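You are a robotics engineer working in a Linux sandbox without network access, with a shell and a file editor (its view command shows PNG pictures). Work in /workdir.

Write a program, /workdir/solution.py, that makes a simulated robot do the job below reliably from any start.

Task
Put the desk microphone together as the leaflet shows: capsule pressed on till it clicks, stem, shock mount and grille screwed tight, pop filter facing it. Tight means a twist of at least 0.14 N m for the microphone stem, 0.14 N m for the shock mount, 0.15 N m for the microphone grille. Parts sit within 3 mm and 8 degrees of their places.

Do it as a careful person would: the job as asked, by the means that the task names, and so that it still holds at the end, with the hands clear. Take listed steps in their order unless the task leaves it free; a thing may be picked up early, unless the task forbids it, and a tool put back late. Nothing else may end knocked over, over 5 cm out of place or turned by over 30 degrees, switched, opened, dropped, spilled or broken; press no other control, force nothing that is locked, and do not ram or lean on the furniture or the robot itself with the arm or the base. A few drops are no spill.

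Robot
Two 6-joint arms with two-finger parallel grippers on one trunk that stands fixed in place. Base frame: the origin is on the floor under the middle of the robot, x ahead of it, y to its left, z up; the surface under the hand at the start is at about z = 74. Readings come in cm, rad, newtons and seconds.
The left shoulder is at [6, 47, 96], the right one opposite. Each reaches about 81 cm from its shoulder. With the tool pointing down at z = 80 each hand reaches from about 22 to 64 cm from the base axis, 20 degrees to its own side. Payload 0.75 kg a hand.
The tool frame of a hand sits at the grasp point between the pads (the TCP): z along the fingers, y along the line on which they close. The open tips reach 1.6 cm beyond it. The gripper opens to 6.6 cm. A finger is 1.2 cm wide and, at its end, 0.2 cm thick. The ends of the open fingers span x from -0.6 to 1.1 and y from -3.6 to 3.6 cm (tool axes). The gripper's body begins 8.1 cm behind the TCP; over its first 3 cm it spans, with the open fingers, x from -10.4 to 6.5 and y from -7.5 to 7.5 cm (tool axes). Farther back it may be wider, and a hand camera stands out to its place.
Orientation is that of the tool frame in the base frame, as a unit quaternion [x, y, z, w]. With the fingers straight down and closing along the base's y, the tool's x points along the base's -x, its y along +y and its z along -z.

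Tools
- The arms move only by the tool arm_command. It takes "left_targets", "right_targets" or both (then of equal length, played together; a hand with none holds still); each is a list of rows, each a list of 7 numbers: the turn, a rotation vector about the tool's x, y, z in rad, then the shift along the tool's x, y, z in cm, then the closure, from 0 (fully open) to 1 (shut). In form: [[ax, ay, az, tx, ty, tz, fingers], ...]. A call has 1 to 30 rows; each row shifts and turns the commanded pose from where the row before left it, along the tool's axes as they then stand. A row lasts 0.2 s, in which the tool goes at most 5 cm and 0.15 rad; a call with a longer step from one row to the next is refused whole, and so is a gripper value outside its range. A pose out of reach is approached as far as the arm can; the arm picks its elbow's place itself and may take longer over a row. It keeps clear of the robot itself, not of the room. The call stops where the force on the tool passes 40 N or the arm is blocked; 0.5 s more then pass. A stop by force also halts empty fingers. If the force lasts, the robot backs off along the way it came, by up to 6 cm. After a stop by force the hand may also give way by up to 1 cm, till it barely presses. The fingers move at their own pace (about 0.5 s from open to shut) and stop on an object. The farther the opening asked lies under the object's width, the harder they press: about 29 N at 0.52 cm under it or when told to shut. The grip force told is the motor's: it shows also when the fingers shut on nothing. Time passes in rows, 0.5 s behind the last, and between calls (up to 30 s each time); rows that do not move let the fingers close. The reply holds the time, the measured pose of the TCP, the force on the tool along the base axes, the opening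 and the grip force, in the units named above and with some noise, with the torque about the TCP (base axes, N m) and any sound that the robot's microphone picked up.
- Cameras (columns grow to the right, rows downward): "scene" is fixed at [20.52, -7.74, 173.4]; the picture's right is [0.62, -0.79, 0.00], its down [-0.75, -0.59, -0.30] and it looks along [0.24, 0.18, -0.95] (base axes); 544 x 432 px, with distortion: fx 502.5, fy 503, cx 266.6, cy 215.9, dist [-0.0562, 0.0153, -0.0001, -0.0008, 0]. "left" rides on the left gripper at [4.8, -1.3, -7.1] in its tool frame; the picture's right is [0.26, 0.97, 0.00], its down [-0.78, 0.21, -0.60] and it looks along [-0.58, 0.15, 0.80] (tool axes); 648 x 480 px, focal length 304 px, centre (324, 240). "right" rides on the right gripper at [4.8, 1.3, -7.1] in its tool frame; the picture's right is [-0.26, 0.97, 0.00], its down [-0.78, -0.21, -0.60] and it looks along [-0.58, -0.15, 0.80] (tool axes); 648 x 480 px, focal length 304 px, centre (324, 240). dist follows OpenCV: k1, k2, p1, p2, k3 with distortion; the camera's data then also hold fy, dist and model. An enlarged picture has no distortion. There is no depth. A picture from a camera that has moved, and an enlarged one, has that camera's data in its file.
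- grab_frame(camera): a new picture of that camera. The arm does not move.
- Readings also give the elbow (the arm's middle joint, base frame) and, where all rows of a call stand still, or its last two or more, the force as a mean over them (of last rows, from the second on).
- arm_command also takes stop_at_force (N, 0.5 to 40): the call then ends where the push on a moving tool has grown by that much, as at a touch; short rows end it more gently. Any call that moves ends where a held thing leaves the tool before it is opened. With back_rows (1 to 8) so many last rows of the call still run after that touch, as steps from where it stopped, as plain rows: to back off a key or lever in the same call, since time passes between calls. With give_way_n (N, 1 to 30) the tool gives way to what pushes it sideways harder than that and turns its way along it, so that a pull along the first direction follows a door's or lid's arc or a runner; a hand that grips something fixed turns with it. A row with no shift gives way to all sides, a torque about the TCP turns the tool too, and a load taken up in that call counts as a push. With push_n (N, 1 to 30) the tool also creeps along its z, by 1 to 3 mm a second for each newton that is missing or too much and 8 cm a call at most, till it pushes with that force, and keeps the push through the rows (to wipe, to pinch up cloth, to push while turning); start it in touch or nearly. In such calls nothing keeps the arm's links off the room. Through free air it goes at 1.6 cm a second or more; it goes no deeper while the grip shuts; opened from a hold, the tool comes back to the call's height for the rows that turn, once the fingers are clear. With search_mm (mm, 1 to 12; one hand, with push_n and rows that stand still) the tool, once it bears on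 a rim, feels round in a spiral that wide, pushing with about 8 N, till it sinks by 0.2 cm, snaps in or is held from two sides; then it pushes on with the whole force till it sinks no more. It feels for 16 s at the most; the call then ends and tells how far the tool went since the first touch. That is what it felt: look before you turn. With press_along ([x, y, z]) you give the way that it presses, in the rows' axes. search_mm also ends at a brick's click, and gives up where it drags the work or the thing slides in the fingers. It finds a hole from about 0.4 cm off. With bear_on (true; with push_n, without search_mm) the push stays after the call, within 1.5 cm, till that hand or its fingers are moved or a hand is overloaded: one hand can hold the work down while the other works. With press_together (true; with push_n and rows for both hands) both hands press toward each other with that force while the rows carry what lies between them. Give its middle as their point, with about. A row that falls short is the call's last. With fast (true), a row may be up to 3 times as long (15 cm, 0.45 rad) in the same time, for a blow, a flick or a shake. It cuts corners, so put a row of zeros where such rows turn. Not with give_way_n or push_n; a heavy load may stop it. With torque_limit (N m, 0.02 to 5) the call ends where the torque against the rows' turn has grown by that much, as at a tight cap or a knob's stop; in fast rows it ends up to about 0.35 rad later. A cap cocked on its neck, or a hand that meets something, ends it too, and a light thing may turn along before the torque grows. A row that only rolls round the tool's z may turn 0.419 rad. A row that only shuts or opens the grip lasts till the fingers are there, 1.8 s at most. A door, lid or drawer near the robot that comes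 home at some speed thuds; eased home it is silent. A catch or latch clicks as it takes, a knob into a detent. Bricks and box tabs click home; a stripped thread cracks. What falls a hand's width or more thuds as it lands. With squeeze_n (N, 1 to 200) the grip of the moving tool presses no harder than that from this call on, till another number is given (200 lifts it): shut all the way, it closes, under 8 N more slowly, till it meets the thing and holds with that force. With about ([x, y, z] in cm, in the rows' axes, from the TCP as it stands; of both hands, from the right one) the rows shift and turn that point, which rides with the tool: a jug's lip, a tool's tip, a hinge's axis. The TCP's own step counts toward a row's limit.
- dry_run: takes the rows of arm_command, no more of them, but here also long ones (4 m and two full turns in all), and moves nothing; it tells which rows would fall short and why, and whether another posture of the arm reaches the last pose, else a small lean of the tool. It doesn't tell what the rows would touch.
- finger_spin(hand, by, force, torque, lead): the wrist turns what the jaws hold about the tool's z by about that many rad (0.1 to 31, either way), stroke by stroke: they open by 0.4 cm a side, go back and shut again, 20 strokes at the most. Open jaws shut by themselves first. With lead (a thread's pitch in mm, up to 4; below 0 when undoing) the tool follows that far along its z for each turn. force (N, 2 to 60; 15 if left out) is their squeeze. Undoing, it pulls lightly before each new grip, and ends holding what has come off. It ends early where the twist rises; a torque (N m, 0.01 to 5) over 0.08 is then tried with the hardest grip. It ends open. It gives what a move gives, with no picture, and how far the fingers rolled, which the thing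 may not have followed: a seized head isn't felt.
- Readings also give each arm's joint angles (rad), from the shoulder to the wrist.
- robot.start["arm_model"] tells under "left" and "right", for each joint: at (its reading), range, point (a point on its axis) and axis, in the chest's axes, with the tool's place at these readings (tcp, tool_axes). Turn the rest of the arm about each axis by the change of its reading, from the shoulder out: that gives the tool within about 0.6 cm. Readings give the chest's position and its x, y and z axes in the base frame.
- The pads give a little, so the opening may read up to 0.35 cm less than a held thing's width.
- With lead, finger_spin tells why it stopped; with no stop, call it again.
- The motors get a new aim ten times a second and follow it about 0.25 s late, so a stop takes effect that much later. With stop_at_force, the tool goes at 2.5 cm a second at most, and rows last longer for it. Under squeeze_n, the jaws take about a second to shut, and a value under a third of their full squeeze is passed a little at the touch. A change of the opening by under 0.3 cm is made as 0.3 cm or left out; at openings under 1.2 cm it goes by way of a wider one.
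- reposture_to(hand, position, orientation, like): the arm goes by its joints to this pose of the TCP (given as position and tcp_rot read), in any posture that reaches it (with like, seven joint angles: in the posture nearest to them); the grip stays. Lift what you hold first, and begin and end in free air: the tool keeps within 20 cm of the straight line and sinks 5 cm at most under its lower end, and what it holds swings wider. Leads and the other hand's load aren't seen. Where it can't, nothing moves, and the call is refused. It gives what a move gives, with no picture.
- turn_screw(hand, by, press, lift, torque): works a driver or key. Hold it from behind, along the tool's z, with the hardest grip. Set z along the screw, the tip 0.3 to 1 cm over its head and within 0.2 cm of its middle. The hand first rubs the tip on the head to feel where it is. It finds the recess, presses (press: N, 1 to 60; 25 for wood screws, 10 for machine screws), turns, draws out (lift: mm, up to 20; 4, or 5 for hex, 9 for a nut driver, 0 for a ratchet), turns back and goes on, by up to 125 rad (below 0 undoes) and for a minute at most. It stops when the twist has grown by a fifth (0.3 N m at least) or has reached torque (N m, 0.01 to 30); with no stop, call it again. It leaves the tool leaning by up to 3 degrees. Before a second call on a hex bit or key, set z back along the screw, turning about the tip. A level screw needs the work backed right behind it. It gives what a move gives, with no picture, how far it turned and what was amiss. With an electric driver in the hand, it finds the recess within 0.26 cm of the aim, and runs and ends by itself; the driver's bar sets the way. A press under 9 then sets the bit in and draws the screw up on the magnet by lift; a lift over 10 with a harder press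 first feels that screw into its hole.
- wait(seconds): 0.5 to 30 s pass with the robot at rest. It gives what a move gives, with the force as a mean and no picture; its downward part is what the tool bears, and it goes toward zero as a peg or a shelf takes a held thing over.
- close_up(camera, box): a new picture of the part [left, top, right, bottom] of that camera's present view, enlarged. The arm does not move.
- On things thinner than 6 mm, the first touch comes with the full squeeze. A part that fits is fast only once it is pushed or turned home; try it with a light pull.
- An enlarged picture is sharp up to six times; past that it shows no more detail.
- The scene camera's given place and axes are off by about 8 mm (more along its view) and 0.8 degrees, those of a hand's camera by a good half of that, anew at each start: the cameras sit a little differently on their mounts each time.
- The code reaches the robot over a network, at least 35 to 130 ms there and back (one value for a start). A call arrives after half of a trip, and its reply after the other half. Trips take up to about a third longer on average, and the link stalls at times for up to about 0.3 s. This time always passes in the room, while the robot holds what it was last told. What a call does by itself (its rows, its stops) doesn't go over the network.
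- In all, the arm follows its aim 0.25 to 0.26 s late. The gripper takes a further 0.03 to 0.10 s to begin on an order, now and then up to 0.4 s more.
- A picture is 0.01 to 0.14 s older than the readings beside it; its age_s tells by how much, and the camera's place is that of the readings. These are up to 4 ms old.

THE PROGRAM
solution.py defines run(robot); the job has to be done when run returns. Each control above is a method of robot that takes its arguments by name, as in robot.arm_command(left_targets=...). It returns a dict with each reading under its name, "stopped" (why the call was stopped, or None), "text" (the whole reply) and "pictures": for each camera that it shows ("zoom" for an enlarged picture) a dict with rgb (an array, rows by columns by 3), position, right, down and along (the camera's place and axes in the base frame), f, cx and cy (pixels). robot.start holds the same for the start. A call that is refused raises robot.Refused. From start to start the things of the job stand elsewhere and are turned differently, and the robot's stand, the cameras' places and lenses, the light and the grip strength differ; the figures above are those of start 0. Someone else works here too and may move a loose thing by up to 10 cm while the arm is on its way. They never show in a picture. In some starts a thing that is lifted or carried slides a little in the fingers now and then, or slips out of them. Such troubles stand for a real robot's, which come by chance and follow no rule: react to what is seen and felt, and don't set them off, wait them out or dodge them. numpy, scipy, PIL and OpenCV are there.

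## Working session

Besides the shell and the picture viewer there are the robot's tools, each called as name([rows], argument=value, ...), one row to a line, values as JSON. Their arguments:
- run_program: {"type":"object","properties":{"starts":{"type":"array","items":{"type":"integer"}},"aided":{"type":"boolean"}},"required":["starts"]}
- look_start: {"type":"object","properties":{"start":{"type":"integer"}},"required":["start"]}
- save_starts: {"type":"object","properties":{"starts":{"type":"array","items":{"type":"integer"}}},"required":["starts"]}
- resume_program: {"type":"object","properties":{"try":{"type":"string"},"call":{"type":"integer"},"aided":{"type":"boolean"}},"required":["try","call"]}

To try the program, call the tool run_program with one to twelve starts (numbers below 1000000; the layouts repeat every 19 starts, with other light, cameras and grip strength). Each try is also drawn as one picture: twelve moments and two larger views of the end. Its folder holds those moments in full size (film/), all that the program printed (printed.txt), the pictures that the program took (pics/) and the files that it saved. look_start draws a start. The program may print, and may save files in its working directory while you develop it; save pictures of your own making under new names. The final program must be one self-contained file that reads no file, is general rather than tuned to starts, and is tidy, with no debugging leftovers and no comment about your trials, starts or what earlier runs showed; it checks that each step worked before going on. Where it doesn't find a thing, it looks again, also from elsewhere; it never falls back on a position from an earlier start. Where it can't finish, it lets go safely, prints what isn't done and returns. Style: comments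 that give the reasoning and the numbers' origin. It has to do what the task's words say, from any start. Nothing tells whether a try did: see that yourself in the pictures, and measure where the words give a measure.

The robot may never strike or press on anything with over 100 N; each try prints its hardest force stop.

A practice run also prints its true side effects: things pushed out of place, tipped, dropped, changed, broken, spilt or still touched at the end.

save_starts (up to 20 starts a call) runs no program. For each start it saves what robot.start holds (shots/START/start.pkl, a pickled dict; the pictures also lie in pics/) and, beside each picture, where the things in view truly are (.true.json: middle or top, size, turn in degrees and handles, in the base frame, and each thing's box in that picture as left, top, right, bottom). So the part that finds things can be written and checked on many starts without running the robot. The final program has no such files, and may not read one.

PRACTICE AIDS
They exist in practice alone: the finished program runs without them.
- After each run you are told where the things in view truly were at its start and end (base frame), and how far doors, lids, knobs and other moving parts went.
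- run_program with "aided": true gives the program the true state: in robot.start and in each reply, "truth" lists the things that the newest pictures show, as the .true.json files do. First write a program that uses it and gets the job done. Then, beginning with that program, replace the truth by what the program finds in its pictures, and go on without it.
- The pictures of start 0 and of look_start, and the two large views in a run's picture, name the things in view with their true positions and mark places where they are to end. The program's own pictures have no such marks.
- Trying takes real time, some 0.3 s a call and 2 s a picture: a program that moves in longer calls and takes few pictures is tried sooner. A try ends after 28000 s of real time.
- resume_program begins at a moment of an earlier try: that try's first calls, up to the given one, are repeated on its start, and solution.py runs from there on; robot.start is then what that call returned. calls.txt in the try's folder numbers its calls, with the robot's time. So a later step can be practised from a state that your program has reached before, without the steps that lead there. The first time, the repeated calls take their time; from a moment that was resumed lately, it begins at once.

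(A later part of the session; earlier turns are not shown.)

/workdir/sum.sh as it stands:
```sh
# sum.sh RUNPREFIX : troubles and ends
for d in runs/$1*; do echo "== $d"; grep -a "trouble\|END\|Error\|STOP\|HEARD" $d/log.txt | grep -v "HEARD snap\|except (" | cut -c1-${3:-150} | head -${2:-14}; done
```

run_program(starts=[1,0,2,3], aided=true)

```text
start 1: the program ran to its end; ended at 2527 s after 1159 calls; force stops 0; side effects: none; picture: runs/057_start1/film.png
truly, at the start (base frame, cm): microphone base middle [43.3, -2.9, 75.6], turned 86.0 degrees; microphone body middle [62.6, -7.8, 78.6], turned 104.0 degrees; foam windshield middle [41.4, -15.4, 76.8], turned -94.0 degrees; pop filter post middle [52.8, -16.1, 81.0], turned -76.0 degrees; pop filter middle [54.8, -24.3, 80.2], turned -76.0 degrees; microphone stem middle [48.9, 17.6, 75.2], turned 83.0 degrees; shock mount middle [67.9, 20.7, 76.2], turned -75.0 degrees; microphone capsule middle [54.7, -4.5, 74.9], turned -64.0 degrees; microphone grille middle [41.7, 11.9, 76.2], turned -143.0 degrees; peg board middle [54.0, -20.9, 75.2], turned -76.0 degrees; red sign letter middle [47.5, 26.0, 77.6], turned -98.0 degrees
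truly, at the end (base frame, cm): microphone base middle [33.5, -4.1, 75.6], turned 85.0 degrees; microphone body middle [62.6, -7.8, 78.6], turned 104.0 degrees; foam windshield middle [41.4, -15.4, 76.8], turned -94.0 degrees; pop filter post middle [52.8, -16.1, 81.0], turned -76.0 degrees; pop filter middle [54.8, -24.3, 80.2], turned -76.0 degrees; microphone stem middle [31.8, -3.9, 78.5], turned -133.0 degrees; shock mount middle [19.8, -3.3, 76.4], turned 168.0 degrees; microphone capsule middle [54.7, -4.5, 74.9], turned -64.0 degrees; microphone grille middle [41.7, 11.9, 76.2], turned -143.0 degrees; purple sign letter middle [48.0, 46.1, 77.6], turned -102.0 degrees; orange sign letter middle [49.3, 56.4, 77.6], turned 75.0 degrees; pink sign letter middle [48.0, 35.5, 77.6], turned -75.0 degrees; red sign letter middle [47.5, 26.0, 77.6], turned -98.0 degrees; sign rail middle [58.0, 45.0, 75.5], turned -90.0 degrees; wooden grip middle [53.0, -66.0, 77.7], turned -90.0 degrees
Looking again: the mount is not where it was expected.
Looking again: the mount is not where it was expected.
Looking again: the mount is nowhere to be seen.
Looking again: the mount is nowhere to be seen.
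Looking again: the mount is not where it was expected.
Looking again: the mount is nowhere to be seen.
Looking again: the fingers have missed the mount.
Looking again: the fingers have missed the mount.
Looking again: the fingers have missed the mount.
Looking again: the mount is not where it was expected.
Looking again: the fingers have missed the mount.
Looking again: the fingers have missed the mount.
Looking again: the mount is not where it was expected.
Looking again: the mount is nowhere to be seen.
Looking again: the mount is nowhere to be seen.
Looking again: the fingers have missed the mount.
Not done: mount, body, capsule, grille, foam, post, filter

start 0: the program ran to its end; ended at 1481 s after 1052 calls; force stops 0; side effects: none; picture: runs/057_start0/film.png
truly, at the start (base frame, cm): microphone base middle [60.4, 10.2, 75.6], turned -82.0 degrees; microphone body middle [46.9, 16.9, 78.6], turned 103.0 degrees; foam windshield middle [41.1, -3.4, 76.8], turned -8.0 degrees; pop filter post middle [50.5, -8.5, 81.0], turned -59.0 degrees; pop filter middle [54.9, -15.7, 80.2], turned -59.0 degrees; microphone stem middle [42.7, 6.9, 75.2], turned -72.0 degrees; shock mount middle [29.6, 16.3, 76.2], turned -41.0 degrees; microphone capsule middle [48.3, 22.2, 74.9], turned 168.0 degrees; microphone grille middle [59.7, 28.1, 76.2], turned -130.0 degrees; red sign letter middle [42.5, 36.0, 77.6], turned -98.0 degrees; pink sign letter middle [43.0, 45.5, 77.6], turned -75.0 degrees; purple sign letter middle [42.5, 55.0, 77.6], turned -102.0 degrees; green sign letter middle [63.5, 40.0, 77.6], turned 105.0 degrees; sign rail middle [53.0, 55.0, 75.5], turned -90.0 degrees; peg board middle [53.1, -12.7, 75.2], turned -59.0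 degrees; grey sign letter middle [63.0, 50.0, 77.6], turned -85.0 degrees
truly, at the end (base frame, cm): microphone base middle [32.5, -2.8, 75.6], turned -126.0 degrees; microphone body middle [33.8, -3.7, 86.1], turned 67.0 degrees; foam windshield middle [33.9, -3.8, 92.4], turned -17.0 degrees; pop filter post middle [28.5, 0.1, 81.1], turned -124.0 degrees; pop filter middle [28.5, 0.1, 90.5], turned -126.0 degrees; shock mount middle [33.8, -3.8, 82.1], turned -136.0 degrees; microphone grille middle [33.8, -3.7, 91.6], turned 162.0 degrees; pink sign letter middle [43.0, 45.5, 77.6], turned -75.0 degrees; red sign letter middle [42.5, 36.0, 77.6], turned -98.0 degrees; purple sign letter middle [42.5, 55.0, 77.6], turned -102.0 degrees; wooden grip middle [48.0, -56.0, 77.7], turned -90.0 degrees; orange sign letter middle [43.0, 64.5, 77.6], turned 80.0 degrees; sign rail middle [53.0, 55.0, 75.5], turned -90.0 degrees; blue sign letter middle [42.5, 74.0, 77.6], turned -80.0 degrees; grey sign letter middle [63.0, 50.0, 77.6], turned -85.0 degrees

start 2: the program ran to its end; ended at 1457 s after 1020 calls; force stops 0; side effects: none; picture: runs/057_start2/film.png
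truly, at the start (base frame, cm): microphone base middle [56.8, -1.0, 75.6], turned 101.0 degrees; microphone body middle [41.8, 1.7, 78.6], turned 81.0 degrees; foam windshield middle [43.0, -13.6, 76.8], turned -68.0 degrees; pop filter post middle [57.6, -13.6, 81.0], turned -86.0 degrees; pop filter middle [58.1, -22.1, 80.2], turned -86.0 degrees; microphone stem middle [51.7, 9.2, 75.2], turned 1.0 degrees; shock mount middle [57.2, 16.3, 76.2], turned 77.0 degrees; microphone capsule middle [44.0, 12.7, 74.9], turned 103.0 degrees; microphone grille middle [33.1, 13.1, 76.2], turned 176.0 degrees; red sign letter middle [42.5, 26.0, 77.6], turned -98.0 degrees; peg board middle [57.9, -18.6, 75.2], turned -86.0 degrees; pink sign letter middle [43.0, 35.5, 77.6], turned -75.0 degrees; purple sign letter middle [42.5, 45.0, 77.6], turned -102.0 degrees
truly, at the end (base frame, cm): microphone base middle [33.2, -5.3, 75.6], turned 65.0 degrees; microphone body middle [31.7, -4.6, 86.1], turned 129.0 degrees; foam windshield middle [31.6, -4.7, 92.4], turned -44.0 degrees; pop filter post middle [37.7, -7.5, 81.1], turned 65.0 degrees; pop filter middle [37.7, -7.5, 90.5], turned -115.0 degrees; microphone stem middle [31.7, -4.6, 78.5], turned 102.0 degrees; shock mount middle [31.7, -4.6, 82.1], turned 31.0 degrees; microphone grille middle [31.7, -4.6, 91.6], turned 153.0 degrees; purple sign letter middle [42.5, 45.0, 77.6], turned -102.0 degrees; orange sign letter middle [43.0, 54.5, 77.6], turned 80.0 degrees; pink sign letter middle [43.0, 35.5, 77.6], turned -75.0 degrees; blue sign letter middle [42.5, 64.0, 77.6], turned -80.0 degrees; red sign letter middle [42.5, 26.0, 77.6], turned -98.0 degrees; sign rail middle [53.0, 45.0, 75.5], turned -90.0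 degrees; grey sign letter middle [63.0, 40.0, 77.6], turned -85.0 degrees; yellow sign letter middle [63.5, 50.0, 77.6], turned -78.0 degrees

start 3: the program ran to its end; ended at 3527 s after 2026 calls; force stops 0; side effects: none; picture: runs/057_start3/film.png
truly, at the start (base frame, cm): microphone base middle [51.7, -1.0, 75.6], turned 105.0 degrees; microphone body middle [54.5, 12.0, 78.6], turned 58.0 degrees; foam windshield middle [37.8, -22.9, 76.8], turned -97.0 degrees; pop filter post middle [56.9, -15.5, 81.0], turned -73.0 degrees; pop filter middle [59.4, -23.6, 80.2], turned -73.0 degrees; microphone stem middle [32.4, -2.0, 75.2], turned 54.0 degrees; shock mount middle [38.3, 8.6, 76.2], turned -92.0 degrees; microphone capsule middle [29.8, 8.3, 74.9], turned -103.0 degrees; microphone grille middle [34.8, -13.9, 76.2], turned 7.0 degrees; peg board middle [58.4, -20.3, 75.2], turned -73.0 degrees; red sign letter middle [42.5, 26.0, 77.6], turned -98.0 degrees; wooden grip middle [48.0, -66.0, 77.7], turned -90.0 degrees; microphone leaflet middle [77.8, -8.7, 87.3], turned -89.0 degrees
truly, at the end (base frame, cm): microphone base middle [32.0, -14.2, 75.6], turned 49.0 degrees; microphone body middle [41.3, 2.6, 76.1], turned -41.0 degrees; foam windshield middle [20.9, -7.0, 76.8], turned 138.0 degrees; pop filter post middle [56.9, -15.5, 81.0], turned -73.0 degrees; pop filter middle [59.4, -23.6, 80.2], turned -73.0 degrees; shock mount middle [30.8, -13.1, 82.1], turned -130.0 degrees; microphone grille middle [45.0, 6.7, 76.1], turned -41.0 degrees; purple sign letter middle [42.5, 45.0, 77.6], turned -102.0 degrees; orange sign letter middle [43.0, 54.5, 77.6], turned 80.0 degrees; pink sign letter middle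 [43.0, 35.5, 77.6], turned -75.0 degrees; blue sign letter middle [42.5, 64.0, 77.6], turned -80.0 degrees; wooden grip middle [48.0, -66.0, 77.7], turned -90.0 degrees; red sign letter middle [42.5, 26.0, 77.6], turned -98.0 degrees; sign rail middle [53.0, 45.0, 75.5], turned -90.0 degrees; grey sign letter middle [63.0, 40.0, 77.6], turned -85.0 degrees; yellow sign letter middle [63.5, 50.0, 77.6], turned -78.0 degrees
Looking again: the grille is not where it was expected.
Looking again: the stem is not where it was expected.
Looking again: the stem is not where it was expected.
Looking again: the stem is not where it was expected.
Looking again: the stem is not where it was expected.
Looking again: the stem is not where it was expected.
Looking again: the stem is not where it was expected.
Looking again: the right hand was stopped on its way.
Looking again: the grille is not on its seat.
Looking again: the grille is not on its seat.
Looking again: the foam is not in the fingers.
Looking again: the foam is not in the fingers.
Looking again: the foam is not in the fingers.
Looking again: the foam is not in the fingers.
Looking again: the foam is not in the fingers.
Looking again: the foam is not in the fingers.
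Not done: foam, post, filter
```

```bash
cd /workdir; sh sum.sh 057
```

```text
== runs/057_start0
  91   190    STOP stopped in row 1 (right hand): the held thing left the tool; the commanded pose is now the measured one
 877  1268    STOP stopped in row 1 (right hand): the held thing left the tool; the commanded pose is now the measured one
1052  1481 END ['base', 'stem', 'mount', 'body', 'capsule', 'grille', 'foam', 'post', 'filter'] cpu 233 real 1116 mem 501
== runs/057_start1
 378   648 !! trouble: the mount sits askew
 391   673 !! trouble: the mount is not where it was expected
 421   720 !! trouble: the mount is not on its seat
 427   748 !! trouble: the mount is not where it was expected
 457   795 !! trouble: the mount is not on its seat
 486   913 !! trouble: the mount is nowhere to be seen
 515   974 !! trouble: the mount is not on its seat
 544  1088 !! trouble: the mount is nowhere to be seen
 573  1151 !! trouble: the mount is not on its seat
 605  1278 !! trouble: the mount is not where it was expected
 635  1325 !! trouble: the mount is not on its seat
 664  1443 !! trouble: the mount is nowhere to be seen
 693  1506 !! trouble: the mount is not on its seat
 709  1529 !! trouble: the fingers have missed the mount
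== runs/057_start2
 832  1246    STOP stopped in row 1 (right hand): the held thing left the tool; the commanded pose is now the measured one
1020  1457 END ['base', 'stem', 'mount', 'body', 'capsule', 'grille', 'foam', 'post', 'filter'] cpu 225 real 1096 mem 449
== runs/057_start3
  90   223 !! trouble: the grille is not where it was expected
 122   272 !! trouble: the stem sits askew
 165   331 !! trouble: the stem is not where it was expected
 197   382 !! trouble: the stem sits askew
 201   396 !! trouble: the stem is not where it was expected
 233   446 !! trouble: the stem sits askew
 237   460 !! trouble: the stem is not where it was expected
 269   510 !! trouble: the stem sits askew
 273   524 !! trouble: the stem is not where it was expected
 305   575 !! trouble: the stem sits askew
 313   592 !! trouble: the stem is not where it was expected
 345   642 !! trouble: the stem sits askew
 349   657 !! trouble: the stem is not where it was expected
 381   708 !! trouble: the stem is not on its seat
```

```bash
cd /workdir; ls; wc -l src/*; cat mk.sh; cat dev/wrap.py; cat lg.sh sum.sh
```

```text
dev
last.sh
lg.sh
mk.sh
mont.py
pics
runs
shots
solution.py
src
start0
sub.py
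sum.sh
tmp
    98 src/a_head.py
   159 src/b_shapes.py
   322 src/c_vision.py
   276 src/d_arm.py
   191 src/e_cell.py
   281 src/f_plan.py
   145 src/g_hand.py
    92 src/gather.py
   219 src/h_join.py
   168 src/i_job.py
  1951 total
#!/bin/bash
# mk.sh [final | RUN CALL [extra.py]]
cd /workdir; cat src/[a-i]_*.py > solution.py
if [ "$1" != final ]; then cat dev/wrap.py >> solution.py
  if [ -n "$1" ]; then echo "RESUME=('$1',$2,True)" >> solution.py; [ -n "$3" ] && cat $3 >> solution.py; else echo "RESUME=None" >> solution.py; fi
fi
python3 -c "import solution" ; rm -f log.txt


# ======== DEV WRAPPER
import pickle, time, os, sys, glob, traceback, resource
np.set_printoptions(suppress=True, linewidth=220, precision=2)
LOG = open('log.txt', 'w')
class Dev: calls = 0; t = 0; truth = {}; fits = []; pics = []; n = 0; job = None; cpu0 = time.process_time(); t0 = time.time()
def log(*a): print(f'{Dev.calls:4d} {Dev.t:5.0f}', *a, file=LOG, flush=True)
NAMES={'microphone base':'base','microphone stem':'stem','shock mount':'mount','microphone body':'body','microphone capsule':'capsule','microphone grille':'grille','foam windshield':'foam','pop filter post':'post','pop filter':'filter','peg board':'board'}
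def truth_pose(t):
    T = turn(UP * t['yaw'] * DEG) @ turn(Y * t['tilt'] * DEG); return placed(T, t['centre'] - T[:3, 2] * t['size'][2] / 2)
def tr(n):
    t = Dev.truth.get(n); return t and (t['centre'], t['yaw'], t['tilt'])
def err(n, T):
    t = Dev.truth.get(n)
    return None if t is None else (apply(T, UP * t['size'][2] / 2) - t['centre']).round(2)
class Proxy:
    def __init__(s, r): s.r = r; s.start = r.start; s.Refused = r.Refused
    def __getattr__(s, k):
        f = getattr(s.r, k)
        def call(**kw):
            r = f(**kw); Dev.calls += 1; Dev.t = r.get('time', Dev.t)
            if 'pictures' in r and r['pictures']:
                Dev.truth = {NAMES[t['name']]: t for t in r.get('truth') or [] if t['name'] in NAMES}; Dev.n += 1; Dev.raw = next(iter(r['pictures'].values()))['position']
            if r.get('stopped') and 'torque grew' not in r['stopped']: log('   STOP', r['stopped'][:150])
            if r.get('heard'): log('   HEARD', r['heard'])
            return r
        return call
def draw(pic, solids, T, size=300):
    o = (255 * (pic.smooth / 255) ** .7).astype('u1')
    uv = pic.outline(solids, T, 4 / pic.scale(T[:3, 3]))[1]
    if not len(uv): return cv2.resize(o, (size, size))
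    c = (uv.min(0) + uv.max(0)) / 2; k = min(3, .75 * size / np.ptp(uv, axis=0).max().clip(1))
    o = cv2.warpAffine(o, np.c_[np.eye(2) * k, size / 2 - k * c], (size, size), flags=cv2.INTER_CUBIC)
    for u in (uv - c) * k + size / 2: cv2.circle(o, tuple((u * 16).astype(int).tolist()), 12, (255, 0, 0), -1, cv2.LINE_AA, 4)
    return o
_bf = best_fit
def best_fit(picture, solids, guess, sigma, *a, **k):
    f = _bf(picture, solids, guess, sigma, *a, **k); n = next((n for n in SHAPES if SHAPES[n] is solids), 'foam' if len(solids) == 1 else 'built'); who = sys._getframe(1).f_code.co_name.replace('<genexpr>', sys._getframe(2).f_code.co_name[:4] + ('L' if max(sigma[:2]) > .1 else ''))
    d = difference(guess, f.pose); m = 'base' if n == 'built' else n; tag = f'{Dev.calls:04d}_{who}_{n}'
    log(f'   {who} {n} q{f.quality:.2f} d', (d[:3] / DEG).round(1), d[3:], 'err', err(m, f.pose), 'tilt', Dev.truth.get(m, {}).get('tilt'), 'pic', Dev.n)
    os.makedirs('fits', exist_ok=True); im = draw(picture, solids, f.pose); cv2.putText(im, f'{tag} {f.quality:.2f}', (3, 12), 0, .42, (255, 255, 0), 1, cv2.LINE_AA); cv2.imwrite(f'fits/{tag}.jpg', im[..., ::-1])
    pickle.dump(dict(raw=Dev.raw, n=Dev.n, f=picture.focal, c=picture.centre, pose=picture.pose, name=n, guess=guess, sigma=sigma, a=a, k=k, fit=f.pose, truth=Dev.truth, fast=list(Dev.job.fast),
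        blockers=[(next(((m, i) for m in SHAPES for i, x in enumerate(SHAPES[m]) if x is s), None) or ('finger', ([x for _, x in FINGERS] + GRIPPER).index(s)), T) for s, T in picture.blockers]), open(f'fits/{tag}.pkl', 'wb'))
    return f
def desc(w):
    T = w.pose @ w.grasp.tool; return f"{w.arm.side[0]} lean{np.degrees(np.arcsin(-T[2,0])):.0f} c{w.cost:.1f} at{w.pose[:3,3].round(1)} q{w.arm.chain.angles(T).round(1)}"
def checkpoint(job, tag):
    if not (tag == 'explored' or SAVE): return
    r = job.robot; job.robot = job.left.robot = job.right.robot = None
    F = job.calibration.fingers; job.calibration.fingers = {}
    class P(pickle.Pickler):
        def reducer_override(s, o):
            return (str, ('@' + o.__name__,)) if False else NotImplemented
        def persistent_id(s, o): return o.__name__ if isinstance(o, type) and globals().get(o.__name__) is o and o.__module__ == __name__ else None
    P(open(f'state_{Dev.calls}.pkl', 'wb')).dump(job); job.robot = job.left.robot = job.right.robot = r; job.calibration.fingers = F
    log('CHECKPOINT', tag, f'cpu {time.process_time()-Dev.cpu0:.0f} real {time.time()-Dev.t0:.0f} mem {resource.getrusage(0).ru_maxrss>>10}')
def hook(cls, name, before=None, after=None):
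    f = getattr(cls, name, None)
    if f is None: return
    def g(self, *a, **k):
        if before: before(self, *a, **k)
        r = f(self, *a, **k)
        if after: after(self, r, *a, **k)
        return r
    setattr(cls, name, g)
def show_poses(j, *a, **k):
    j.robot.grab_frame(camera='scene') if AIDED else 0
    log('poses', *[f'{n}{j.poses[n][:2,3].round()}{"" if j.poses[n][2,2]>.9 else "L"}:{err(n, j.poses[n])}' for n in j.poses], 'others', len(j.others))
AIDED = False; SAVE = True
hook(Job, 'calibrate', after=lambda j, r, *a: log('calibrated', len(j.calibration.sightings), 'rms', j.calibration.misfit(np.r_[j.left.errors, j.right.errors, j.calibration.change])[:6*len(j.calibration.sightings)].std().round(2), *[(a.errors[:6] / DEG).round(1) for a in j.arms], err('base', j.calibration.base())))
hook(Job, 'explore', after=lambda j, r: (show_poses(j), checkpoint(j, 'explored')))
hook(Job, 'survey', before=lambda j, *a: checkpoint(j, 'survey'), after=show_poses)
hook(Job, 'choose_site', after=lambda j, r: log('site', apply(j.site, STUD)))
hook(Job, 'grip', before=lambda j, n, w: (checkpoint(j, 'grip ' + n), log('GRIP', n, desc(w))), after=lambda j, r, n, w: log('   gap', w.arm.read('finger_gap')))
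hook(Job, 'put', before=lambda j, w: log('PUT', desc(w)))
hook(Job, 'insert', before=lambda j, n, w: log('INSERT', n, desc(w)))
hook(Job, 'fasten', before=lambda j, n: (checkpoint(j, 'fasten ' + n)))
hook(Job, 'tap', after=lambda j, r, arm, goal, spot, rim, deep: log('   tap', spot[:2], 'at', (arm.pose - goal)[:3, 3], 'F', arm.read('force')))
hook(Job, 'let_go', before=lambda j, arm, *a: log('   let go', arm.side, arm.load, arm.load and (arm.pose @ arm.held)[:3, 3], 'F', arm.read('force')))
TW = []
hook(Arm, 'lower', after=lambda a, r, goal, deepest, give=.25: (give != .25 or a.gap == 0 and not a.load) and log('   lowered', round(r, 2), 'of', round(deepest, 2), 'F', a.read('force')))
hook(Job, 'close_on', before=lambda j, arm, n, w: n in j.built and n != 'base' and log('   close', n, apply(inverse(arm.pose), middle(n, j.poses[n]))))
hook(Job, 'twist', after=lambda j, r, arm: TW.append(round(float(r), 2)))
hook(Job, 'stroke', after=lambda j, r, arm: (log('   stroke', r, f'end {-np.dot(arm.read("wrist_torque"), arm.pose[:3, 2]):.2f} roll {arm.q[5]:.2f} gap', arm.read('finger_gap'), arm.pose[:3, 3], 'F', arm.read('force'), TW), TW.clear()))
hook(Job, 'recover', before=lambda j, *a: log('TROUBLE', *a))
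_init = Trouble.__init__
def _trouble(s, *a): _init(s, *a); log('!! trouble:', *a)
Trouble.__init__ = _trouble
hook(Job, '__init__', after=lambda j, r, robot: setattr(Dev, 'job', j))
_run = run
def run(robot):
    global AIDED
    AIDED = 'truth' in robot.start
    proxy = Proxy(robot)
    try:
        if RESUME:
            class U(pickle.Unpickler):
                def persistent_load(s, n): return globals()[n]
            job = Dev.job = U(open(f'/workdir/runs/{RESUME[0]}/state_{RESUME[1]}.pkl', 'rb')).load(); Dev.calls = RESUME[1]; AIDED = RESUME[2]; job.explored = True
            job.robot = job.left.robot = job.right.robot = proxy
            resumed(job)
        else:
            _run(proxy)
    except BaseException:
        log(traceback.format_exc()[-1500:])
    log('END', Dev.job.fast, f'cpu {time.process_time()-Dev.cpu0:.0f} real {time.time()-Dev.t0:.0f} mem {resource.getrusage(0).ru_maxrss>>10}')
def resumed(job): job.persist()
# lg.sh RUNDIR FROMCALL TOCALL [grep -v pattern] [width]
awk -v a=$2 -v b=$3 '$1+0>=a && $1+0<=b' runs/$1/log.txt | grep -av "CHECKPOINT\|TROUBLE${4:+\\|$4}" | sed 's/ tilt 0 pic.*//; s/ pic [0-9]*$//; s/  */ /g; s/^ *\([0-9]*\) [0-9]* /\1 /; s/\[ /[/g; s/ \]/]/g; s/<genexpr>/meas/' | cut -c1-${5:-200}
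# sum.sh RUNPREFIX : troubles and ends
for d in runs/$1*; do echo "== $d"; grep -a "trouble\|END\|Error\|STOP\|HEARD" $d/log.txt | grep -v "HEARD snap\|except (" | cut -c1-${3:-150} | head -${2:-14}; done
```

```bash
cd /workdir; cat src/a_head.py src/b_shapes.py
```

```text
"""Put the desk microphone together, in the leaflet's order.

The scene camera finds the parts. Each arm then calibrates itself on pictures of the base, because its
readings are off by degrees and the joints take a part from about 0.15 cm only. The base is slid to where
the right hand can stand upright over it. Each part is then fetched, measured in the fingers, felt onto
its seat, screwed or pressed home, and looked at again.

Units: cm, rad, N. A pose is a 4 x 4 matrix in the base frame.
"""
import collections
import contextlib
import copy
import itertools
import math

import cv2
import numpy as np
from scipy.ndimage import binary_erosion, distance_transform_edt
from scipy.optimize import least_squares
from scipy.spatial import ConvexHull, KDTree
from scipy.spatial.transform import Rotation

TABLE = 74.0
X, Y, UP = np.eye(3)
DEG = np.pi / 180


class Trouble(Exception):
    """A step did not go as planned; the caller looks again and retries."""


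class Askew(Trouble):
    """A part sits on its seat, but not properly."""


# ---------------------------------------------------------------- poses

def shift(vector):
    T = np.eye(4)
    T[:3, 3] = vector
    return T


def turn(vector):
    T = np.eye(4)
    T[:3, :3] = cv2.Rodrigues(np.asarray(vector, float))[0]
    return T


def inverse(T):
    return np.linalg.inv(T)


def apply(T, points):
    return np.asarray(points, float) @ T[:3, :3].T + T[:3, 3]


def placed(T, position):
    """The orientation of T at another position."""
    return shift(position - T[:3, 3]) @ T


def difference(A, B):
    """Turn (about A's origin) and shift that take pose A to pose B, in base axes."""
    return np.r_[Rotation.from_matrix(B[:3, :3] @ A[:3, :3].T).as_rotvec(), B[:3, 3] - A[:3, 3]]


def nudged(T, change):
    """The reverse of difference."""
    return placed(turn(change[:3]) @ T, T[:3, 3] + change[3:])


def aligning(a, b):
    """The least turn that takes direction a to direction b."""
    axis = np.cross(a, b)
    return turn(axis / (norm(axis) + 1e-12) * np.arctan2(norm(axis), a @ b))


def norm(vectors):
    return np.sqrt(np.einsum("...i,...i", vectors, vectors))


def bearing(vector):
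    return np.arctan2(vector[..., 1], vector[..., 0])


def wrapped(angle, period=2 * np.pi):
    return (angle + period / 2) % period - period / 2


def hand_pose(heading, lean=0.0):
    """Fingers down with the tool's -x along heading, then leaning toward it (which lowers the camera)."""
    return turn(UP * heading) @ turn(Y * (np.pi - lean))


def grid(xs, ys):
    return np.stack(np.meshgrid(xs, ys, [0.0], indexing="ij"), -1).reshape(-1, 3)


# ---------------------------------------------------------------- shapes

class Solid:
    """A convex piece of a thing, with what is needed to draw its edges and to hide others."""

    def __init__(self, corners):
        self.corners = np.asarray(corners, float)
        self.centre = self.corners.mean(0)
        self.radius = norm(self.corners - self.centre).max()
        hull = ConvexHull(self.corners)
        planes = hull.equations
        self.planes = np.unique(planes.round(5), axis=0)
        face, side = np.nonzero(hull.neighbors > np.arange(len(planes))[:, None])
        faces = planes[np.c_[face, hull.neighbors[face, side]]]
        ends = hull.simplices[face[:, None], (side[:, None] + [1, 2]) % 3]
        bend = (faces[:, 0, :3] * faces[:, 1, :3]).sum(1)
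        real = bend < 0.99999
        self.edges, self.faces = self.corners[ends[real]], faces[real]
        self.sharp = bend[real] < 0.8  # flatter bends are facets of a round face and don't show

    def moved(self, T):
        return Solid(apply(T, self.corners))

    def distance(self, points):
        """How far outside the points lie, at the least."""
        return (np.inner(self.planes[:, :3], points).T + self.planes[:, 3]).T.max(0)

    def skin(self):
        """Points all over the surface, at most 1 cm apart."""
        ticks = [np.linspace(a, b, int(b - a) + 2) for a, b in zip(self.corners.min(0), self.corners.max(0))]
        points = np.array(list(itertools.product(*ticks)))
        points = np.r_[self.corners, points[abs(self.distance(points) + 0.45) < 0.5]]
        return points[np.unique((points / 0.7).round(), axis=0, return_index=True)[1]]

    def hides(self, eye, points):
        """Which points lie behind this solid; it is shrunk a little so as not to hide its own edges."""
        normals, offsets = self.planes[:, :3], self.planes[:, 3] + 0.02
        a, b = normals @ eye + offsets, points @ normals.T + offsets
        crossing = a / (a - b + 1e-12)
        enters = np.where((a > 0) & (b < 0), crossing, 0).max(1)
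        leaves = np.where((a < 0) & (b > 0), crossing, 1).min(1)
        return ~((a > 0) & (b >= 0)).any(1) & (enters < leaves)


def lathe(profile, y=0.0):
    angles = np.arange(32) * np.pi / 16
    return Solid([(r * np.cos(a), y + r * np.sin(a), z) for r, z in profile for a in angles])


def rod(radius, low, high, y=0.0):
    return lathe([(radius, low), (radius, high)], y)


def dome(radius, low, high):
    return [(0.3 + (radius - 0.3) * np.cos(a), low + (high - low) * np.sin(a)) for a in np.linspace(0, np.pi / 2, 7)]


def slab(half_x, half_y, levels, radius=0.0, y=0.0):
    """A block with upright edges rounded to radius; each level is (inset, height)."""
    return Solid([(sx * (half_x - radius - inset + radius * np.cos(a)),
                   y + sy * (half_y - radius - inset + radius * np.sin(a)), z)
                  for inset, z in levels for a in np.linspace(0, np.pi / 2, 7) for sx in (-1, 1) for sy in (-1, 1)])


def square_peg(low, high, y=0.0):
    return slab(0.4, 0.4, [(0, low), (0, high - 0.2), (0.1, high)], y=y)


def disc(radius, half):
    angles = np.arange(48) * np.pi / 24
    return Solid([(radius * np.cos(a), y, 6 + radius * np.sin(a)) for a in angles for y in (-half, half)])


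def outline(solids, eye, spacing):
    """Points along the edges that show from eye, and the edges' directions there."""
    points, directions = [], []
    for solid in solids:
        front = solid.faces[..., :3] @ eye + solid.faces[..., 3] > 0
        edges = solid.edges[(front[:, 0] != front[:, 1]) | (solid.sharp & front.all(1))]
        spans = edges[:, 1] - edges[:, 0]
        run = np.r_[0, np.cumsum(norm(spans))]
        at = np.arange(spacing / 2, run[-1], spacing)
        k = np.searchsorted(run, at) - 1
        directions.append(spans[k] / norm(spans[k])[:, None])
        points.append(edges[k, 0] + directions[-1] * (at - run[k])[:, None])
    points, directions = np.concatenate(points), np.concatenate(directions)
    seen = ~np.any([solid.hides(eye, points) for solid in solids], 0)
    return points[seen], directions[seen]


# All sizes were fitted to the edges in hand-camera pictures. A part's origin is the middle of its underside.
STUD = np.array([0, 1.65, 0])  # the microphone's axis on the base
PEG = np.array([0, -4.98, 0])  # the post's axis on the base
SHAPES = {
    "base": [slab(5.47, 7.13, [(0, 0.07), (0, 1.06), (0.04, 1.14), (0.12, 1.18)], 2.18),
             lathe([(1.79, 1.18), (1.39, 2.03)], STUD[1]),
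             lathe([(0.33, 2.03), (0.33, 3.0), (0.26, 3.1)], STUD[1]), square_peg(1.18, 2.7, PEG[1])],
    "stem": [rod(1.35, 0.03, 1.28), rod(0.91, 1.28, 3.65), lathe([(0.35, 3.65), (0.35, 4.45), (0.28, 4.55)])],
    "mount": [rod(1.63, 0.07, 1.37), lathe([(2.45, 1.37), (2.77, 2.4), (2.77, 3.2), (2.45, 4.33)]),
              rod(2.13, 4.33, 4.335)],
    "body": [rod(2.1, 0.07, 5.49), rod(2.1, 5.49, 5.92), rod(2.1, 5.92, 7.74),
             lathe([(1.73, 7.74), (1.73, 8.18), (1.62, 8.38)]), lathe([(0.27, 8.38), (0.27, 8.87), (0.19, 9.07)])],
    "capsule": [lathe([(1.05, 0.07), (1.05, 1.54), (0.89, 1.83)]), rod(0.75, 1.83, 1.835)],
    "grille": [lathe([(2.1, 0.07)] + dome(2.1, 3.17, 4.46))],
    "foam": [lathe([(2.83, 0.07)] + dome(2.83, 3.86, 5.73))],
    "post": [slab(0.88, 0.88, [(0, 0.04), (0, 2.13)]), rod(0.58, 2.13, 9.81), rod(0.78, 9.81, 10.19), square_peg(10.19, 11.67)],
    "filter": [slab(0.87, 0.87, [(0, 0.04), (0, 2.01)]), disc(3.97, 0.39), disc(3.48, 0.395)],
    "board": [slab(8, 3, [(0, 0.07), (0, 1.08)])],
}

# At first the post and the filter stand on the board's pegs; the three are looked for as one shape.
RACKED = {"board": np.eye(4), "post": shift([-5, 0, 1.25]), "filter": shift([3.5, 0, 1.25])}
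SHAPES["rack"] = [solid.moved(T) for name, T in RACKED.items() for solid in SHAPES[name]]
CORNERS = {name: np.concatenate([solid.corners for solid in solids]) for name, solids in SHAPES.items()}
HEIGHT = {name: corners[:, 2].max() for name, corners in CORNERS.items()}
RADIUS = {name: norm(corners[:, :2]).max() for name, corners in CORNERS.items()}
SKIN = {name: np.concatenate([solid.skin() for solid in solids]) for name, solids in SHAPES.items()}
ROUND = ("stem", "mount", "body", "capsule", "grille", "foam")

# Each part's median brightness, blueness and redness (logs of ratios to the table's), and how much they
# vary. The body's polished top turns white where it mirrors the lamp; the mount's sides mirror the table.
TINTS = {"base": (-0.7, 0.39, -0.13), "rack": (-0.65, -0.05, 0.05), "board": (-0.5, -0.1, 0.08),
         "stem": (-0.3, 0.23, -0.08),
         "mount": (-1.35, 0.22, -0.06), "body": (-0.1, 0.0, -0.03), "capsule": (-0.75, -0.25, 0.01),
         "grille": (-0.4, 0.25, -0.08), "foam": (-0.5, 1.28, -0.5), "post": (-0.85, 0.0, 0.02), "filter": (-1.0, 0.25, -0.08)}
TINT_SPREAD = {name: (0.6, 0.28, 0.1) if name in ("body", "mount") else (0.35, 0.2, 0.08) for name in TINTS}

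# One finger, from its pad outward (y), as four cross-sections from the tip to the gripper's body.
FINGER = np.array([[(x, y, z) for x in xs for y in (-0.08, back)] for xs, back, z in (
    ((0, 1.2), 0.2, 1.6), ((-0.55, 1.9), 0.9, -1.5), ((-1.0, 2.6), 2.0, -3.7), ((-1.8, 2.6), 2.4, -8))])
FINGERS = [(side, Solid(FINGER[k:k + 2].reshape(-1, 3) * [1, side, 1])) for side in (-1, 1) for k in range(3)]
# The lines that outline an open finger in its hand's pictures: the tip, the pad's far edge and the back.
FINGER_LINES = np.array([[(0.2, 3.23, 1.56), (0.9, 3.23, 1.56)], [(0.05, 3.23, 1.4), (-0.4, 3.23, -1.05)],
                         [(1.21, 2.95, 1.4), (1.74, 3.84, -1.05)]])
# The gripper's rail, camera and motor block, from the robot's description and from pictures of it.
GRIPPER = [Solid(list(itertools.product(*spans))) for spans in (
    ((-2.8, 2.8), (-7.5, 7.5), (-11.5, -8.1)), ((2.8, 6.8), (-3, 3), (-12, -6.8)), ((-10.4, 2.8), (-3.5, 3.5), (-15, -10.2)))]
GRIPPER_SKIN = np.concatenate([np.linspace(*solid.edges.swapaxes(0, 1), 6).reshape(-1, 3) for solid in GRIPPER])


def finger_pieces(tool, gap):
    """The solids of a hand's fingers, each with its pose."""
    return [(solid, tool @ shift(Y * side * gap / 2)) for side, solid in FINGERS]


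def middle(name, T):
    return apply(T, UP * HEIGHT[name] / 2)


def resting(name, spot, heading=0.0, tilt=0.0):
    """The part's pose on the table with its middle over spot, its axis tipped toward heading."""
    T = turn(UP * heading) @ turn(Y * tilt) @ turn(UP * np.pi / 2 * (name == "filter"))  # the filter falls on its face
    return shift(np.r_[spot[:2] - middle(name, T)[:2], TABLE + 0.07 - apply(T, CORNERS[name])[:, 2].min()]) @ T


def levelled(name, T):
    """The pose of a standing part, set exactly upright on the table."""
    return shift(np.r_[middle(name, T)[:2], TABLE]) @ turn(UP * bearing(T[:, 0]))
```

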